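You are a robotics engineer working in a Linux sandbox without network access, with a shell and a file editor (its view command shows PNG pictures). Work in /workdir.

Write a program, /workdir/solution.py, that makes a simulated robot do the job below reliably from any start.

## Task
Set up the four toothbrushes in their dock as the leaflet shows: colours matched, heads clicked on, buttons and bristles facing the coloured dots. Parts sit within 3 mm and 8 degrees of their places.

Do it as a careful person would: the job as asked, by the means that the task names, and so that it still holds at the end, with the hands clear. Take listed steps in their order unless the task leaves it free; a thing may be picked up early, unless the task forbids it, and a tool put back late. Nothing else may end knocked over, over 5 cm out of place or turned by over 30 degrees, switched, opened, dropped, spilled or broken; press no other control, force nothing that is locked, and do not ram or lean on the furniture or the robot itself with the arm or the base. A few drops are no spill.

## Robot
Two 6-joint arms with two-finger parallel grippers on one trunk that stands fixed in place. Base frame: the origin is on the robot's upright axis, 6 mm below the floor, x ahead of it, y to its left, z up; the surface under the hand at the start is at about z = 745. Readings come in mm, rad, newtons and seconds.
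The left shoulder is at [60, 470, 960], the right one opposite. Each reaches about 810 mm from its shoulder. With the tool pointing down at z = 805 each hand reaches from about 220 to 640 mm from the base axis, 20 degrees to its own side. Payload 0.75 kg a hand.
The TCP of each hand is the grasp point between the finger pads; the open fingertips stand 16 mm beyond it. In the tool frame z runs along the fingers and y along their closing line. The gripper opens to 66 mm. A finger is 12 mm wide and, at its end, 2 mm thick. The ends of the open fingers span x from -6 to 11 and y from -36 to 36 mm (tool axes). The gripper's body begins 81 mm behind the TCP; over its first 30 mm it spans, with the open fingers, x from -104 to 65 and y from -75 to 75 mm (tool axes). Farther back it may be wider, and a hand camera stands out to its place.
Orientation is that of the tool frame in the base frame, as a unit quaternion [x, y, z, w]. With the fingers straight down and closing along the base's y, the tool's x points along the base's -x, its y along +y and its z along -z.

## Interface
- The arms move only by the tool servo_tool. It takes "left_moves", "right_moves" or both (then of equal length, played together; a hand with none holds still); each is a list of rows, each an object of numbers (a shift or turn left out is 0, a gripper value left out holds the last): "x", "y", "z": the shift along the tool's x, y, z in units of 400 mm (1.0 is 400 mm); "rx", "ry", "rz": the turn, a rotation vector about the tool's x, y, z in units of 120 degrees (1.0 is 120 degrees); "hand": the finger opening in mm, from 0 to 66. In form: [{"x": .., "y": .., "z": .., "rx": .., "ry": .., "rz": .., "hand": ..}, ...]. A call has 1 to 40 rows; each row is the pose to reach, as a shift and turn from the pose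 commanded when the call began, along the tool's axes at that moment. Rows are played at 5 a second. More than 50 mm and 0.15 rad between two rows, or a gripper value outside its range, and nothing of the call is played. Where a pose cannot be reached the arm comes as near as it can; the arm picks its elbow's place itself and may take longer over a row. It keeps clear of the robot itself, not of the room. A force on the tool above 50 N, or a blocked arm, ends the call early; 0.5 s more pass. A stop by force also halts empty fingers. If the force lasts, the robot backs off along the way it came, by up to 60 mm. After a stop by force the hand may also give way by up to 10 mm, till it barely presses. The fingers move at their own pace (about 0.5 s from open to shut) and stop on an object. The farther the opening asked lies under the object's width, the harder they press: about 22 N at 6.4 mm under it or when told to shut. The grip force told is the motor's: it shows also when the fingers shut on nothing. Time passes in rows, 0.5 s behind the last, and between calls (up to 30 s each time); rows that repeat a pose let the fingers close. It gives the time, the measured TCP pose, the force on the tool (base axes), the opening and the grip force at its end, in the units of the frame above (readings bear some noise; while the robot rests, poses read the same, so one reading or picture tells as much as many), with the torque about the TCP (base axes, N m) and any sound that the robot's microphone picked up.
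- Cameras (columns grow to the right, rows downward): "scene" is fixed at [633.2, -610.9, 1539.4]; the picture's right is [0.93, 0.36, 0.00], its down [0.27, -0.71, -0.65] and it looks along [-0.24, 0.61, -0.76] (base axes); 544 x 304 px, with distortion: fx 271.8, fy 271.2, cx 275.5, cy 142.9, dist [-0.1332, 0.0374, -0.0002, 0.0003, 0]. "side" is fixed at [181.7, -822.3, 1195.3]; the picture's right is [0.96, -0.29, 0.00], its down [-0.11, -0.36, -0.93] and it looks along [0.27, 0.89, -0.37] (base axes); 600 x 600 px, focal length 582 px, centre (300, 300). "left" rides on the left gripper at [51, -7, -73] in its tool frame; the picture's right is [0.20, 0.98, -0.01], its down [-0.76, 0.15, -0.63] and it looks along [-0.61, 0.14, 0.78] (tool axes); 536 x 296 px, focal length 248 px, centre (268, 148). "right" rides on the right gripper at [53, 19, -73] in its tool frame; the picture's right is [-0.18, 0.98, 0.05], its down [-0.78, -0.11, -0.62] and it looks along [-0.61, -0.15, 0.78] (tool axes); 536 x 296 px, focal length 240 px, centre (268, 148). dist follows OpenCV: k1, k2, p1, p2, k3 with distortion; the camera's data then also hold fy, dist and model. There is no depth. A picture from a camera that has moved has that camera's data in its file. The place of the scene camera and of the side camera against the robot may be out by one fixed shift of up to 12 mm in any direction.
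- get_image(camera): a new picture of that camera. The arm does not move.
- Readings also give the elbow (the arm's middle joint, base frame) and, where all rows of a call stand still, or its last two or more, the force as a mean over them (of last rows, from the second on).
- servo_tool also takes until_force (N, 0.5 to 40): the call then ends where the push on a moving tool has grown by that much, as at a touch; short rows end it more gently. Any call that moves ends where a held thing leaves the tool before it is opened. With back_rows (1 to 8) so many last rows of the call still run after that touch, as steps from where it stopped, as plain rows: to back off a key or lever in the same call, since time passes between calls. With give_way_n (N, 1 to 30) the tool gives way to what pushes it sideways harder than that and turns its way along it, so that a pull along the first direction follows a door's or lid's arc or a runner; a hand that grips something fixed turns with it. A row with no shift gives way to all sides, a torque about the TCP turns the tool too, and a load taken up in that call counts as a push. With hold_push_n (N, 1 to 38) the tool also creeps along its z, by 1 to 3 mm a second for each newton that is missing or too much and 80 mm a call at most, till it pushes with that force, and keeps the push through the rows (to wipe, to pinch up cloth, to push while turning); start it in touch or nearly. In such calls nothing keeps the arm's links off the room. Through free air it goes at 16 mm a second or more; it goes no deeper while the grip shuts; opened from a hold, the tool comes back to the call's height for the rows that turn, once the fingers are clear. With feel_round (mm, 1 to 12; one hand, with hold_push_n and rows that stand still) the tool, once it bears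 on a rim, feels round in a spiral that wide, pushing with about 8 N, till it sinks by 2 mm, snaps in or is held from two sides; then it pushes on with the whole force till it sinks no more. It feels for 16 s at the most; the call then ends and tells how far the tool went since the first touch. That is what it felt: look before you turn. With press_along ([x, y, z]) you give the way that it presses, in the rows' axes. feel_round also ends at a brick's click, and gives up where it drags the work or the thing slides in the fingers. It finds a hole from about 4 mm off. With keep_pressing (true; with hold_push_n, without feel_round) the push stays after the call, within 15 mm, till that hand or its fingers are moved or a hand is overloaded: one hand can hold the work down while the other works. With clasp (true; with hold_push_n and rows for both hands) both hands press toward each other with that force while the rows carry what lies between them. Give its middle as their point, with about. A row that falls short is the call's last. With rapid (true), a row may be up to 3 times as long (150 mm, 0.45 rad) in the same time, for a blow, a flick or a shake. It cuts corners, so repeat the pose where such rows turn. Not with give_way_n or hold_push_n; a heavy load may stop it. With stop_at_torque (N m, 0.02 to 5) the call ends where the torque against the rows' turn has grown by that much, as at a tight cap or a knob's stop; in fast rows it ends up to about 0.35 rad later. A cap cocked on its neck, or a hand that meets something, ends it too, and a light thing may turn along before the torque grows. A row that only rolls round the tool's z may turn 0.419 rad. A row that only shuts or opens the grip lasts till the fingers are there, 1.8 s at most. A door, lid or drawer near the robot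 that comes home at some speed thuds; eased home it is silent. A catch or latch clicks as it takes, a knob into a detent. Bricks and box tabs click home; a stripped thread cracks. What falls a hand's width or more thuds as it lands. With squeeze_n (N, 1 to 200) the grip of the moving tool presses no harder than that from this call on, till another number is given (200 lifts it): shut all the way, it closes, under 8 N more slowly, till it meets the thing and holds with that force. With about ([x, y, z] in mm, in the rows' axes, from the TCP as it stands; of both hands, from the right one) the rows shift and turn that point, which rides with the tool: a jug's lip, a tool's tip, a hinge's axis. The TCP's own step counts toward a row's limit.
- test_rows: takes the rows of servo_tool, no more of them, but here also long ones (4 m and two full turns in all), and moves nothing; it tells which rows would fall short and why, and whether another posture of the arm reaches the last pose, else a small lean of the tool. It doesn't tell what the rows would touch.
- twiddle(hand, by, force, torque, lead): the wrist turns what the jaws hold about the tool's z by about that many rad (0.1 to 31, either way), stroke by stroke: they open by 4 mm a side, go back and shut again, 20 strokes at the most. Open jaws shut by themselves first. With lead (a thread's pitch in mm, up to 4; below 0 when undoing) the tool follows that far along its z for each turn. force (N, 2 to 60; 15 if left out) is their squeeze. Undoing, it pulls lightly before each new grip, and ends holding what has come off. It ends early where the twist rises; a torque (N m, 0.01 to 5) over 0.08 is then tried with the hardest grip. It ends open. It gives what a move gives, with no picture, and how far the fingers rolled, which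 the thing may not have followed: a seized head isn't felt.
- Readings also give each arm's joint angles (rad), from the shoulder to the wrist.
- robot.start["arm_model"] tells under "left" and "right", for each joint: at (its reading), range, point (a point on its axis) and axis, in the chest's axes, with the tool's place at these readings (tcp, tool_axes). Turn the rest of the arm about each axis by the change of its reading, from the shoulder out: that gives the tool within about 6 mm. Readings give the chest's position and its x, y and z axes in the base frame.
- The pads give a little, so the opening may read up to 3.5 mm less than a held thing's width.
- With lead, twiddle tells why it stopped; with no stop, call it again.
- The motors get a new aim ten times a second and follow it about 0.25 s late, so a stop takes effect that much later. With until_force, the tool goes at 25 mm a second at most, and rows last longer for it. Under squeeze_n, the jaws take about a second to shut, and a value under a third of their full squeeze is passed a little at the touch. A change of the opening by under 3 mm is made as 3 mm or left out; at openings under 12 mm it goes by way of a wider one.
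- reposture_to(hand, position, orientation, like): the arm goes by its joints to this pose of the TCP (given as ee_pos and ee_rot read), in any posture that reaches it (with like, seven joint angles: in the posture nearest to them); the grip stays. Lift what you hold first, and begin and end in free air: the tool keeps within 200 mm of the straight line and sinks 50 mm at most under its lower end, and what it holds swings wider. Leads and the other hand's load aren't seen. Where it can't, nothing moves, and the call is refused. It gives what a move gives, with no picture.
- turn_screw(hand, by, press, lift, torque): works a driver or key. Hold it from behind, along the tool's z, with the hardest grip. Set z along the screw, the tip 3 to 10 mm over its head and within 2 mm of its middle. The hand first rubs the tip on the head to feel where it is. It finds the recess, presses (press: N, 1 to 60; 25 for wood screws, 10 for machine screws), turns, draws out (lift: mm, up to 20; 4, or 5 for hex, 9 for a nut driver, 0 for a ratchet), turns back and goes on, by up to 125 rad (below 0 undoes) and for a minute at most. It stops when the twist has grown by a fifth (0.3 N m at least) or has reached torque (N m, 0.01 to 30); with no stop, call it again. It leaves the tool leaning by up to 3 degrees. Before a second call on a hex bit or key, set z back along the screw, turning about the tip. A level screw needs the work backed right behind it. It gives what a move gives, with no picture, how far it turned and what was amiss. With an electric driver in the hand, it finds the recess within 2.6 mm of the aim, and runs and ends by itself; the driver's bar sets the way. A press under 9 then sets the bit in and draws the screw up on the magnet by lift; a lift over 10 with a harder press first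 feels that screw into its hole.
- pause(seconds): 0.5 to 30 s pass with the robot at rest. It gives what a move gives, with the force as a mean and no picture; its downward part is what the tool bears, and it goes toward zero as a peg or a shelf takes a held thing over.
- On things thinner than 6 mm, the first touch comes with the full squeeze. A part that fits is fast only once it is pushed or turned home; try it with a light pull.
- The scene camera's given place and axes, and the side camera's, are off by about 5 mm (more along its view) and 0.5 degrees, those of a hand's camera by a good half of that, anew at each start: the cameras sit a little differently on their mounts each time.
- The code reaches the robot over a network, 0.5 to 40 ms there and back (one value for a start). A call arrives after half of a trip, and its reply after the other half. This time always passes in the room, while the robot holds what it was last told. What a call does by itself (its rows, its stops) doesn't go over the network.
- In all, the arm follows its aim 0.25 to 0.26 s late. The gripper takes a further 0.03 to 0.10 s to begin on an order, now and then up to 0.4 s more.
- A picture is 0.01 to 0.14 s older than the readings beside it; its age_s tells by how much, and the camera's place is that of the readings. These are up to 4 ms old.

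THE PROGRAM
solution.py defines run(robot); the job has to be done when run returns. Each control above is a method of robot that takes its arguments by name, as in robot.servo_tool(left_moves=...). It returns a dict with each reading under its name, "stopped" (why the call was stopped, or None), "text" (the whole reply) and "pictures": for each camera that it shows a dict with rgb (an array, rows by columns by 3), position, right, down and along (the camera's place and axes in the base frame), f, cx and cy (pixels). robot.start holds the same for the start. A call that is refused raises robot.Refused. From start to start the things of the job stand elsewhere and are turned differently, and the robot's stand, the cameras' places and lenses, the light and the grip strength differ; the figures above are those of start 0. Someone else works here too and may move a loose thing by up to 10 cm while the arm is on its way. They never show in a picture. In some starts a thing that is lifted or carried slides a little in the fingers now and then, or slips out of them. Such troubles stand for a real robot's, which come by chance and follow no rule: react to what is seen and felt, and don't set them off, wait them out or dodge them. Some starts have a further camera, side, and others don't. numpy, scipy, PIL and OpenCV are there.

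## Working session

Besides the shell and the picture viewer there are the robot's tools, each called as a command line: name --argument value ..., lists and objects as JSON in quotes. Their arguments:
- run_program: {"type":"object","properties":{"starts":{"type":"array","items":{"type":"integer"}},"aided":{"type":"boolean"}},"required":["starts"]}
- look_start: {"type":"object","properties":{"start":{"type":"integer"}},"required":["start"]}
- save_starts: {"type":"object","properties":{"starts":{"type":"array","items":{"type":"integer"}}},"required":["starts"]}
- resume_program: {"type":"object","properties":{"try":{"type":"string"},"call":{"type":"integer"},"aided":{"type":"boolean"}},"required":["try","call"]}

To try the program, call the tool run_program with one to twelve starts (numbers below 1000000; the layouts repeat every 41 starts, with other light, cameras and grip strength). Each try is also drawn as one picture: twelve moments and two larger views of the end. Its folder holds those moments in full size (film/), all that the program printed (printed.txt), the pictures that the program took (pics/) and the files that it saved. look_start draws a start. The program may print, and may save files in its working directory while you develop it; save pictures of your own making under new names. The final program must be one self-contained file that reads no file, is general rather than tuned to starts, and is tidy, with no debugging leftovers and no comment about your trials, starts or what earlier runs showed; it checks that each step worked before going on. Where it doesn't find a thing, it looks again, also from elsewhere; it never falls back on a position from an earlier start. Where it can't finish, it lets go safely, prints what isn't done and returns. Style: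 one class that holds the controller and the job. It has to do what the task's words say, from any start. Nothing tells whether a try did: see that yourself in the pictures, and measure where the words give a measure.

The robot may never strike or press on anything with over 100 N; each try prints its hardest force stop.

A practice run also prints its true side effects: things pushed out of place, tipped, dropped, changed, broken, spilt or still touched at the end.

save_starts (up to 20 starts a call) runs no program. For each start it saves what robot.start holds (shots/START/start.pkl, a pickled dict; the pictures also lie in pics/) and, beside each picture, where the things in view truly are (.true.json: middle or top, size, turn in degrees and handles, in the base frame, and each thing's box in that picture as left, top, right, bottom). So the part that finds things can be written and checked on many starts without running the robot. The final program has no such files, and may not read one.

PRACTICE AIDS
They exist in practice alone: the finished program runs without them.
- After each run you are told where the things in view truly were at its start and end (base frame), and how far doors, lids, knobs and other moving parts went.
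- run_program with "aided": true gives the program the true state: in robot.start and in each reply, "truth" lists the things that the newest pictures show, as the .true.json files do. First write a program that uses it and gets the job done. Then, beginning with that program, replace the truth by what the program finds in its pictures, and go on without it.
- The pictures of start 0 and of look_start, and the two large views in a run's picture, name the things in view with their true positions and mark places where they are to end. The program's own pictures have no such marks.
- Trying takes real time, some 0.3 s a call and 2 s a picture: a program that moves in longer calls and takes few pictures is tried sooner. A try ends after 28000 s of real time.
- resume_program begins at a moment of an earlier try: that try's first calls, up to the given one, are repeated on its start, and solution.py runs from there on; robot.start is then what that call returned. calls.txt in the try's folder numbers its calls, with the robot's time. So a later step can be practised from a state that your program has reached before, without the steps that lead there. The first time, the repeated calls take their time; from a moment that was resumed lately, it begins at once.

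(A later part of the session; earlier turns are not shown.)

run_program --starts '[0,1,2,3,4,5]' --aided true

```text
start 0: the program ran to its end; ended at 286 s after 112 calls; force stops 0; side effects: tb purple is still touched; picture: runs/018_start0/film.png
truly, at the start (base frame, mm): toothbrush dock middle [499.0, 143.0, 761.0], turned -20.0 degrees; pink toothbrush handle middle [555.0, 291.0, 827.0], turned -79.0 degrees; pink marker ring middle [490.0, -42.0, 750.0], turned 126.0 degrees; blue toothbrush handle middle [569.0, 390.0, 827.0], turned -140.0 degrees; blue marker ring middle [448.0, 16.0, 750.0], turned 141.0 degrees; green toothbrush handle middle [686.0, 254.0, 827.0], turned -40.0 degrees; green marker ring middle [342.0, -147.0, 750.0], turned 136.0 degrees; purple toothbrush handle middle [426.0, 387.0, 827.0], turned -93.0 degrees; purple marker ring middle [304.0, -65.0, 750.0], turned -51.0 degrees; brush head middle [464.0, -173.0, 793.0], turned -123.0 degrees; brush head middle [475.0, -211.0, 793.0], turned -116.0 degrees; brush head middle [470.0, -267.0, 793.0], turned -95.0 degrees; brush head middle [443.0, -317.0, 793.0], turned -86.0 degrees; brush head holder middle [458.0, -258.0, 758.0], turned -105.0 degrees; leaflet middle [667.0, -269.0, 876.0], turned -96.0 degrees
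truly, at the end (base frame, mm): toothbrush dock middle [499.0, 143.0, 761.0], turned -20.0 degrees; pink toothbrush handle middle [555.0, 291.0, 827.0], turned -79.0 degrees; pink marker ring middle [490.0, -42.0, 750.0], turned 126.0 degrees; blue toothbrush handle middle [569.0, 390.0, 827.0], turned -140.0 degrees; blue marker ring middle [448.0, 16.0, 750.0], turned 141.0 degrees; green toothbrush handle middle [686.0, 254.0, 827.0], turned -40.0 degrees; green marker ring middle [342.0, -147.0, 750.0], turned 136.0 degrees; purple toothbrush handle middle [600.0, 115.0, 862.0], turned -21.0 degrees; purple marker ring middle [304.0, -65.0, 750.0], turned -51.0 degrees; brush head middle [464.0, -173.0, 793.0], turned -123.0 degrees; brush head middle [475.0, -211.0, 793.0], turned -116.0 degrees; brush head middle [470.0, -267.0, 793.0], turned -95.0 degrees; brush head middle [443.0, -317.0, 793.0], turned -86.0 degrees; leaflet middle [667.0, -269.0, 876.0], turned -96.0 degrees; brush head holder middle [458.0, -258.0, 758.0], turned -105.0 degrees
 "solution.py", line 1508, in run
    try: J.run()
         ~~~~~^^
  File "solution.py", line 1451, in run
    self.put(self.plan(step.thing, step.base))
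    ~~~~~~~~^^^^^^^^^^^^^^^^^^^^^^^^^^^^^^^^^^
  File "solution.py", line 1333, in put
    hover(depth + 7, 1.0)
    ~~~~~^^^^^^^^^^^^^^^^
  File "solution.py", line 1327, in hover
    self.settle(hand, above(height), tolerance, (inv(self.tool(hand)) @ self.pose(thing))[:3, 3])
    ~~~~~~~~~~~^^^^^^^^^^^^^^^^^^^^^^^^^^^^^^^^^^^^^^^^^^^^^^^^^^^^^^^^^^^^^^^^^^^^^^^^^^^^^^^^^^
  File "solution.py", line 958, in settle
    raise Setback(f"something is in the way of the {hand} hand")
<run_path>.Setback: something is in the way of the left hand

calls 112 pics 45 cpu 18

start 1: the program ran to its end; ended at 512 s after 223 calls; force stops 0; side effects: none; picture: runs/018_start1/film.png
truly, at the start (base frame, mm): toothbrush dock middle [470.0, 208.0, 756.0], turned -164.0 degrees; pink toothbrush handle middle [429.0, 320.0, 814.0], turned -78.0 degrees; pink marker ring middle [449.0, 126.0, 746.0], turned 50.0 degrees; blue toothbrush handle middle [286.0, 216.0, 814.0], turned -104.0 degrees; blue marker ring middle [276.0, -159.0, 746.0], turned 32.0 degrees; green toothbrush handle middle [541.0, 335.0, 814.0], turned -104.0 degrees; green marker ring middle [430.0, 75.0, 746.0], turned 179.0 degrees; purple toothbrush handle middle [529.0, 392.0, 814.0], turned -83.0 degrees; purple marker ring middle [549.0, -115.0, 746.0], turned 134.0 degrees; brush head middle [428.0, -25.0, 785.0], turned -124.0 degrees; brush head middle [411.0, -70.0, 785.0], turned -105.0 degrees; brush head middle [382.0, -91.0, 785.0], turned -98.0 degrees; brush head middle [378.0, -142.0, 785.0], turned -103.0 degrees; brush head holder middle [405.0, -85.0, 754.0], turned -107.0 degrees
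truly, at the end (base frame, mm): toothbrush dock middle [469.0, 208.0, 756.0], turned -163.0 degrees; pink toothbrush handle middle [561.0, 227.0, 824.0], turned -169.0 degrees; pink marker ring middle [561.0, 227.0, 873.0], turned -130.0 degrees; blue toothbrush handle middle [501.0, 210.0, 824.0], turned -159.0 degrees; blue marker ring middle [263.0, -254.0, 746.0], turned 32.0 degrees; green toothbrush handle middle [443.0, 192.0, 824.0], turned -164.0 degrees; green marker ring middle [430.0, 75.0, 746.0], turned 179.0 degrees; purple toothbrush handle middle [384.0, 175.0, 824.0], turned -167.0 degrees; purple marker ring middle [549.0, -115.0, 746.0], turned 134.0 degrees; brush head middle [428.0, -25.0, 785.0], turned -124.0 degrees; brush head middle [411.0, -70.0, 785.0], turned -105.0 degrees; brush head middle [382.0, -91.0, 785.0], turned -98.0 degrees; brush head middle [378.0, -142.0, 785.0], turned -103.0 degrees; brush head holder middle [405.0, -85.0, 754.0], turned -107.0 degrees; leaflet middle [696.0, -114.0, 880.0], turned -90.0 degrees
Traceback (most recent call last):
  File "solution.py", line 1508, in run
    try: J.run()
         ~~~~~^^
  File "solution.py", line 1450, in run
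    self.pick(step)
    ~~~~~~~~~^^^^^^
  File "solution.py", line 1294, in pick
    raise Setback(f"the {thing.name} isn't where it was", thing)
<run_path>.Setback: ("the blue ring isn't where it was", namespace(slot=slice(74, 80, None), kind='ring', colour=1, name='blue ring', parent=None, rest=array([[   0.74,   -0.67,    0.  ,  268.68],
       [   0.67,    0.74,    0.  , -152.66],
       [   0.  ,    0.  ,    1.  ,    0.  ],
       [   0.  ,    0.  ,    0.  ,    1.  ]]), misses=1))

calls 223 pics 67 cpu 34

start 2: the program ran to its end; ended at 546 s after 254 calls; force stops 0; side effects: tb ring green is still touched; picture: runs/018_start2/film.png
truly, at the start (base frame, mm): toothbrush dock middle [377.0, 134.0, 756.0], turned -105.0 degrees; pink toothbrush handle middle [498.0, 287.0, 816.0], turned -56.0 degrees; pink marker ring middle [284.0, -44.0, 746.0], turned -43.0 degrees; blue toothbrush handle middle [378.0, 456.0, 816.0], turned -121.0 degrees; blue marker ring middle [367.0, -368.0, 746.0], turned 156.0 degrees; green toothbrush handle middle [297.0, 553.0, 816.0], turned -81.0 degrees; green marker ring middle [404.0, -256.0, 746.0], turned 46.0 degrees; purple toothbrush handle middle [232.0, 331.0, 816.0], turned -80.0 degrees; purple marker ring middle [533.0, -214.0, 746.0], turned 81.0 degrees; brush head middle [418.0, -63.0, 785.0], turned -25.0 degrees; brush head middle [444.0, -88.0, 785.0], turned -27.0 degrees; brush head middle [441.0, -132.0, 785.0], turned -70.0 degrees; brush head middle [498.0, -163.0, 785.0], turned -47.0 degrees; brush head holder middle [447.0, -111.0, 754.0], turned -57.0 degrees; leaflet middle [706.0, 16.0, 873.0], turned -92.0 degrees
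truly, at the end (base frame, mm): toothbrush dock middle [377.0, 134.0, 756.0], turned -105.0 degrees; pink toothbrush handle middle [410.0, 222.0, 826.0], turned -107.0 degrees; pink marker ring middle [284.0, -44.0, 746.0], turned -43.0 degrees; blue toothbrush handle middle [394.0, 162.0, 826.0], turned -105.0 degrees; blue marker ring middle [367.0, -368.0, 746.0], turned 156.0 degrees; green toothbrush handle middle [376.0, 101.0, 826.0], turned -102.0 degrees; green marker ring middle [376.0, 101.0, 911.0], turned 4.0 degrees; purple toothbrush handle middle [360.0, 40.0, 826.0], turned -107.0 degrees; purple marker ring middle [360.0, 40.0, 876.0], turned 79.0 degrees; brush head middle [418.0, -63.0, 785.0], turned -25.0 degrees; brush head middle [444.0, -88.0, 785.0], turned -27.0 degrees; brush head middle [441.0, -132.0, 785.0], turned -70.0 degrees; brush head middle [498.0, -163.0, 785.0], turned -47.0 degrees; brush head holder middle [447.0, -111.0, 754.0], turned -57.0 degrees; leaflet middle [706.0, 16.0, 873.0], turned -92.0 degrees
n
    try: J.run()
         ~~~~~^^
  File "solution.py", line 1451, in run
    self.put(self.plan(step.thing, step.base))
    ~~~~~~~~^^^^^^^^^^^^^^^^^^^^^^^^^^^^^^^^^^
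  File "solution.py", line 1334, in put
    self.check_hold(hand, *watchers)
    ~~~~~~~~~~~~~~~^^^^^^^^^^^^^^^^^
  File "solution.py", line 1315, in check_hold
    raise Setback(f"the {thing.name} has slipped", thing)
<run_path>.Setback: ('the green ring has slipped', namespace(slot=slice(80, 86, None), kind='ring', colour=2, name='green ring', parent='right', rest=array([[-0.55, -0.67, -0.5 ,  7.86],
       [-0.77,  0.64, -0.  ,  0.03],
       [ 0.32,  0.38, -0.87, 18.03],
       [ 0.  ,  0.  ,  0.  ,  1.  ]]), misses=0))

calls 254 pics 72 cpu 35

start 3: the program ran to its end; ended at 590 s after 291 calls; force stops 0; side effects: tb ring blue is still touched; picture: runs/018_start3/film.png
truly, at the start (base frame, mm): toothbrush dock middle [468.0, 106.0, 751.0], turned 8.0 degrees; pink toothbrush handle middle [288.0, 405.0, 814.0], turned -62.0 degrees; pink marker ring middle [280.0, -242.0, 740.0], turned 71.0 degrees; blue toothbrush handle middle [398.0, 503.0, 814.0], turned -125.0 degrees; blue marker ring middle [535.0, -254.0, 740.0], turned -162.0 degrees; green toothbrush handle middle [369.0, 277.0, 814.0], turned -50.0 degrees; green marker ring middle [320.0, -230.0, 740.0], turned -112.0 degrees; purple toothbrush handle middle [509.0, 287.0, 814.0], turned -72.0 degrees; purple marker ring middle [315.0, -80.0, 740.0], turned 4.0 degrees; brush head middle [444.0, -11.0, 782.0], turned -84.0 degrees; brush head middle [447.0, -92.0, 782.0], turned -69.0 degrees; brush head middle [449.0, -123.0, 782.0], turned -80.0 degrees; brush head middle [454.0, -184.0, 782.0], turned -78.0 degrees; brush head holder middle [455.0, -105.0, 748.0], turned -80.0 degrees
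truly, at the end (base frame, mm): toothbrush dock middle [468.0, 107.0, 751.0], turned 8.0 degrees; pink toothbrush handle middle [367.0, 101.0, 826.0], turned 8.0 degrees; pink marker ring middle [280.0, -242.0, 740.0], turned 71.0 degrees; blue toothbrush handle middle [433.0, 111.0, 826.0], turned 7.0 degrees; blue marker ring middle [535.0, -255.0, 776.0], turned -161.0 degrees; green toothbrush handle middle [500.0, 120.0, 826.0], turned 8.0 degrees; green marker ring middle [500.0, 120.0, 879.0], turned 167.0 degrees; purple toothbrush handle middle [566.0, 129.0, 826.0], turned 7.0 degrees; purple marker ring middle [566.0, 129.0, 879.0], turned 37.0 degrees; brush head middle [444.0, -11.0, 782.0], turned -84.0 degrees; brush head middle [447.0, -92.0, 782.0], turned -69.0 degrees; brush head middle [449.0, -123.0, 782.0], turned -80.0 degrees; brush head middle [454.0, -184.0, 782.0], turned -78.0 degrees; brush head holder middle [455.0, -105.0, 748.0], turned -80.0 degrees; denture tablets box middle [776.0, -420.0, 761.0], turned -155.0 degrees; leaflet middle [772.0, -72.0, 873.0], turned -87.0 degrees
Traceback (most recent call last):
  File "solution.py", line 1508, in run
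    try: J.run()
         ~~~~~^^
  File "solution.py", line 1450, in run
    self.pick(step)
    ~~~~~~~~~^^^^^^
  File "solution.py", line 1307, in pick
    self.check_hold(hand)
    ~~~~~~~~~~~~~~~^^^^^^
  File "solution.py", line 1315, in check_hold
    raise Setback(f"the {thing.name} has slipped", thing)
<run_path>.Setback: ('the blue ring has slipped', namespace(slot=slice(74, 80, None), kind='ring', colour=1, name='blue ring', parent='right', rest=array([[ 0.01, -0.79, -0.61,  7.67],
       [-1.  , -0.01, -0.01,  0.04],
       [ 0.  ,  0.61, -0.79, 18.6 ],
       [ 0.  ,  0.  ,  0.  ,  1.  ]]), misses=0))

calls 291 pics 77 cpu 36

start 4: the program ran to its end; ended at 368 s after 181 calls; force stops 0; side effects: tb green is still touched; picture: runs/018_start4/film.png
truly, at the start (base frame, mm): toothbrush dock middle [481.0, -92.0, 757.0], turned 63.0 degrees; pink toothbrush handle middle [392.0, 244.0, 818.0], turned -88.0 degrees; pink marker ring middle [313.0, -137.0, 746.0], turned 61.0 degrees; blue toothbrush handle middle [512.0, 184.0, 818.0], turned -124.0 degrees; blue marker ring middle [366.0, -232.0, 746.0], turned 175.0 degrees; green toothbrush handle middle [486.0, 123.0, 818.0], turned -41.0 degrees; green marker ring middle [356.0, -22.0, 746.0], turned 14.0 degrees; purple toothbrush handle middle [471.0, 75.0, 818.0], turned -72.0 degrees; purple marker ring middle [338.0, -410.0, 746.0], turned 74.0 degrees; brush head middle [460.0, -323.0, 787.0], turned -71.0 degrees; brush head middle [458.0, -354.0, 787.0], turned -97.0 degrees; brush head middle [469.0, -407.0, 787.0], turned -77.0 degrees; brush head middle [471.0, -482.0, 787.0], turned -96.0 degrees; brush head holder middle [479.0, -389.0, 754.0], turned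 -85.0 degrees; leaflet middle [697.0, -350.0, 878.0], turned -92.0 degrees
truly, at the end (base frame, mm): toothbrush dock middle [481.0, -92.0, 757.0], turned 63.0 degrees; pink toothbrush handle middle [392.0, 244.0, 818.0], turned -88.0 degrees; pink marker ring middle [313.0, -137.0, 746.0], turned 61.0 degrees; blue toothbrush handle middle [512.0, 184.0, 818.0], turned -124.0 degrees; blue marker ring middle [366.0, -232.0, 746.0], turned 175.0 degrees; green toothbrush handle middle [486.0, -59.0, 847.0], turned 67.0 degrees; green marker ring middle [356.0, -22.0, 746.0], turned 14.0 degrees; purple toothbrush handle middle [519.0, -1.0, 828.0], turned 62.0 degrees; purple marker ring middle [338.0, -410.0, 746.0], turned 74.0 degrees; brush head middle [460.0, -323.0, 787.0], turned -71.0 degrees; brush head middle [458.0, -354.0, 787.0], turned -97.0 degrees; brush head middle [469.0, -407.0, 787.0], turned -77.0 degrees; brush head middle [471.0, -482.0, 787.0], turned -96.0 degrees; leaflet middle [697.0, -350.0, 878.0], turned -92.0 degrees; brush head holder middle [479.0, -389.0, 754.0], turned -85.0 degrees
Traceback (most recent call last):
  File "solution.py", line 1508, in run
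    try: J.run()
         ~~~~~^^
  File "solution.py", line 1451, in run
    self.put(self.plan(step.thing, step.base))
    ~~~~~~~~^^^^^^^^^^^^^^^^^^^^^^^^^^^^^^^^^^
  File "solution.py", line 1342, in put
    self.lower(hand, above(1.5 if base and thing.kind == "ring" else -0.3))
    ~~~~~~~~~~^^^^^^^^^^^^^^^^^^^^^^^^^^^^^^^^^^^^^^^^^^^^^^^^^^^^^^^^^^^^^
  File "solution.py", line 1384, in lower
    raise Setback(f"the {self.held(hand).name} didn't go down")
<run_path>.Setback: the green handle didn't go down

calls 181 pics 48 cpu 27

start 5: the program ran to its end; ended at 192 s after 74 calls; force stops 0; side effects: tb pink is still touched; picture: runs/018_start5/film.png
truly, at the start (base frame, mm): toothbrush dock middle [573.0, 43.0, 748.0], turned 176.0 degrees; pink toothbrush handle middle [349.0, 327.0, 805.0], turned -44.0 degrees; pink marker ring middle [295.0, -170.0, 738.0], turned 164.0 degrees; blue toothbrush handle middle [439.0, 179.0, 805.0], turned -139.0 degrees; blue marker ring middle [478.0, -146.0, 738.0], turned -179.0 degrees; green toothbrush handle middle [354.0, 163.0, 805.0], turned -87.0 degrees; green marker ring middle [318.0, -348.0, 738.0], turned 173.0 degrees; purple toothbrush handle middle [278.0, 179.0, 805.0], turned -68.0 degrees; purple marker ring middle [320.0, -43.0, 738.0], turned -162.0 degrees; brush head middle [405.0, -224.0, 777.0], turned -84.0 degrees; brush head middle [434.0, -266.0, 777.0], turned -56.0 degrees; brush head middle [430.0, -337.0, 777.0], turned -72.0 degrees; brush head middle [472.0, -362.0, 777.0], turned -45.0 degrees; brush head holder middle [436.0, -313.0, 747.0], turned -67.0 degrees
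truly, at the end (base frame, mm): toothbrush dock middle [573.0, 43.0, 748.0], turned 176.0 degrees; pink toothbrush handle middle [662.0, 31.0, 835.0], turned -179.0 degrees; pink marker ring middle [295.0, -170.0, 738.0], turned 164.0 degrees; blue toothbrush handle middle [439.0, 179.0, 805.0], turned -139.0 degrees; blue marker ring middle [478.0, -146.0, 738.0], turned -179.0 degrees; green toothbrush handle middle [354.0, 163.0, 805.0], turned -87.0 degrees; green marker ring middle [318.0, -348.0, 738.0], turned 173.0 degrees; purple toothbrush handle middle [278.0, 179.0, 805.0], turned -68.0 degrees; purple marker ring middle [320.0, -43.0, 738.0], turned -162.0 degrees; brush head middle [405.0, -224.0, 777.0], turned -84.0 degrees; brush head middle [434.0, -266.0, 777.0], turned -56.0 degrees; brush head middle [430.0, -337.0, 777.0], turned -72.0 degrees; brush head middle [472.0, -362.0, 777.0], turned -45.0 degrees; leaflet middle [778.0, -270.0, 865.0], turned -95.0 degrees; brush head holder middle [436.0, -313.0, 747.0], turned -67.0 degrees
 "solution.py", line 1508, in run
    try: J.run()
         ~~~~~^^
  File "solution.py", line 1451, in run
    self.put(self.plan(step.thing, step.base))
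    ~~~~~~~~^^^^^^^^^^^^^^^^^^^^^^^^^^^^^^^^^^
  File "solution.py", line 1333, in put
    hover(depth + 7, 1.0)
    ~~~~~^^^^^^^^^^^^^^^^
  File "solution.py", line 1327, in hover
    self.settle(hand, above(height), tolerance, (inv(self.tool(hand)) @ self.pose(thing))[:3, 3])
    ~~~~~~~~~~~^^^^^^^^^^^^^^^^^^^^^^^^^^^^^^^^^^^^^^^^^^^^^^^^^^^^^^^^^^^^^^^^^^^^^^^^^^^^^^^^^^
  File "solution.py", line 958, in settle
    raise Setback(f"something is in the way of the {hand} hand")
<run_path>.Setback: something is in the way of the left hand

calls 74 pics 25 cpu 18
```

```bash
cd /workdir && ls && wc -l src/* tail.py && cat build.sh dev.sh
```

```text
a1.py
a10.py
a11.py
a12.py
a13.py
a2.py
a3.py
a4.py
a5.py
a6.py
a7.py
a8.py
a9.py
b1.py
b2.py
b3.py
b4.py
build.sh
c1.py
c2.py
c3.py
c4.py
c5.py
c6.py
cal_dev.py
d1.py
d2.py
d3.py
d4.py
d5.py
d6.py
d7.py
d8.py
d9.py
dev.sh
dev2.py
dev3.py
dry.py
e1.py
e10.py
e2.py
e3.py
e4.py
e5.py
e6.py
e7.py
e8.py
e9.py
ed.py
kin.py
lg.py
main.py
off.py
pics
runs
shots
solution.py
src
start0
tail.py
tmp
util.py
  357 src/p1.py
   35 src/p1b.py
   65 src/p1c.py
  291 src/p2.py
  124 src/p2b.py
  163 src/p3.py
  242 src/p4.py
  180 src/p5.py
   54 tail.py
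 1511 total
cd /workdir; cat src/p1.py src/p1b.py src/p1c.py src/p2.py src/p2b.py src/p[3-9]*.py > main.$$ && mv main.$$ main.py
cd /workdir; sh build.sh; cat main.py tail.py $1 > solution.py
```

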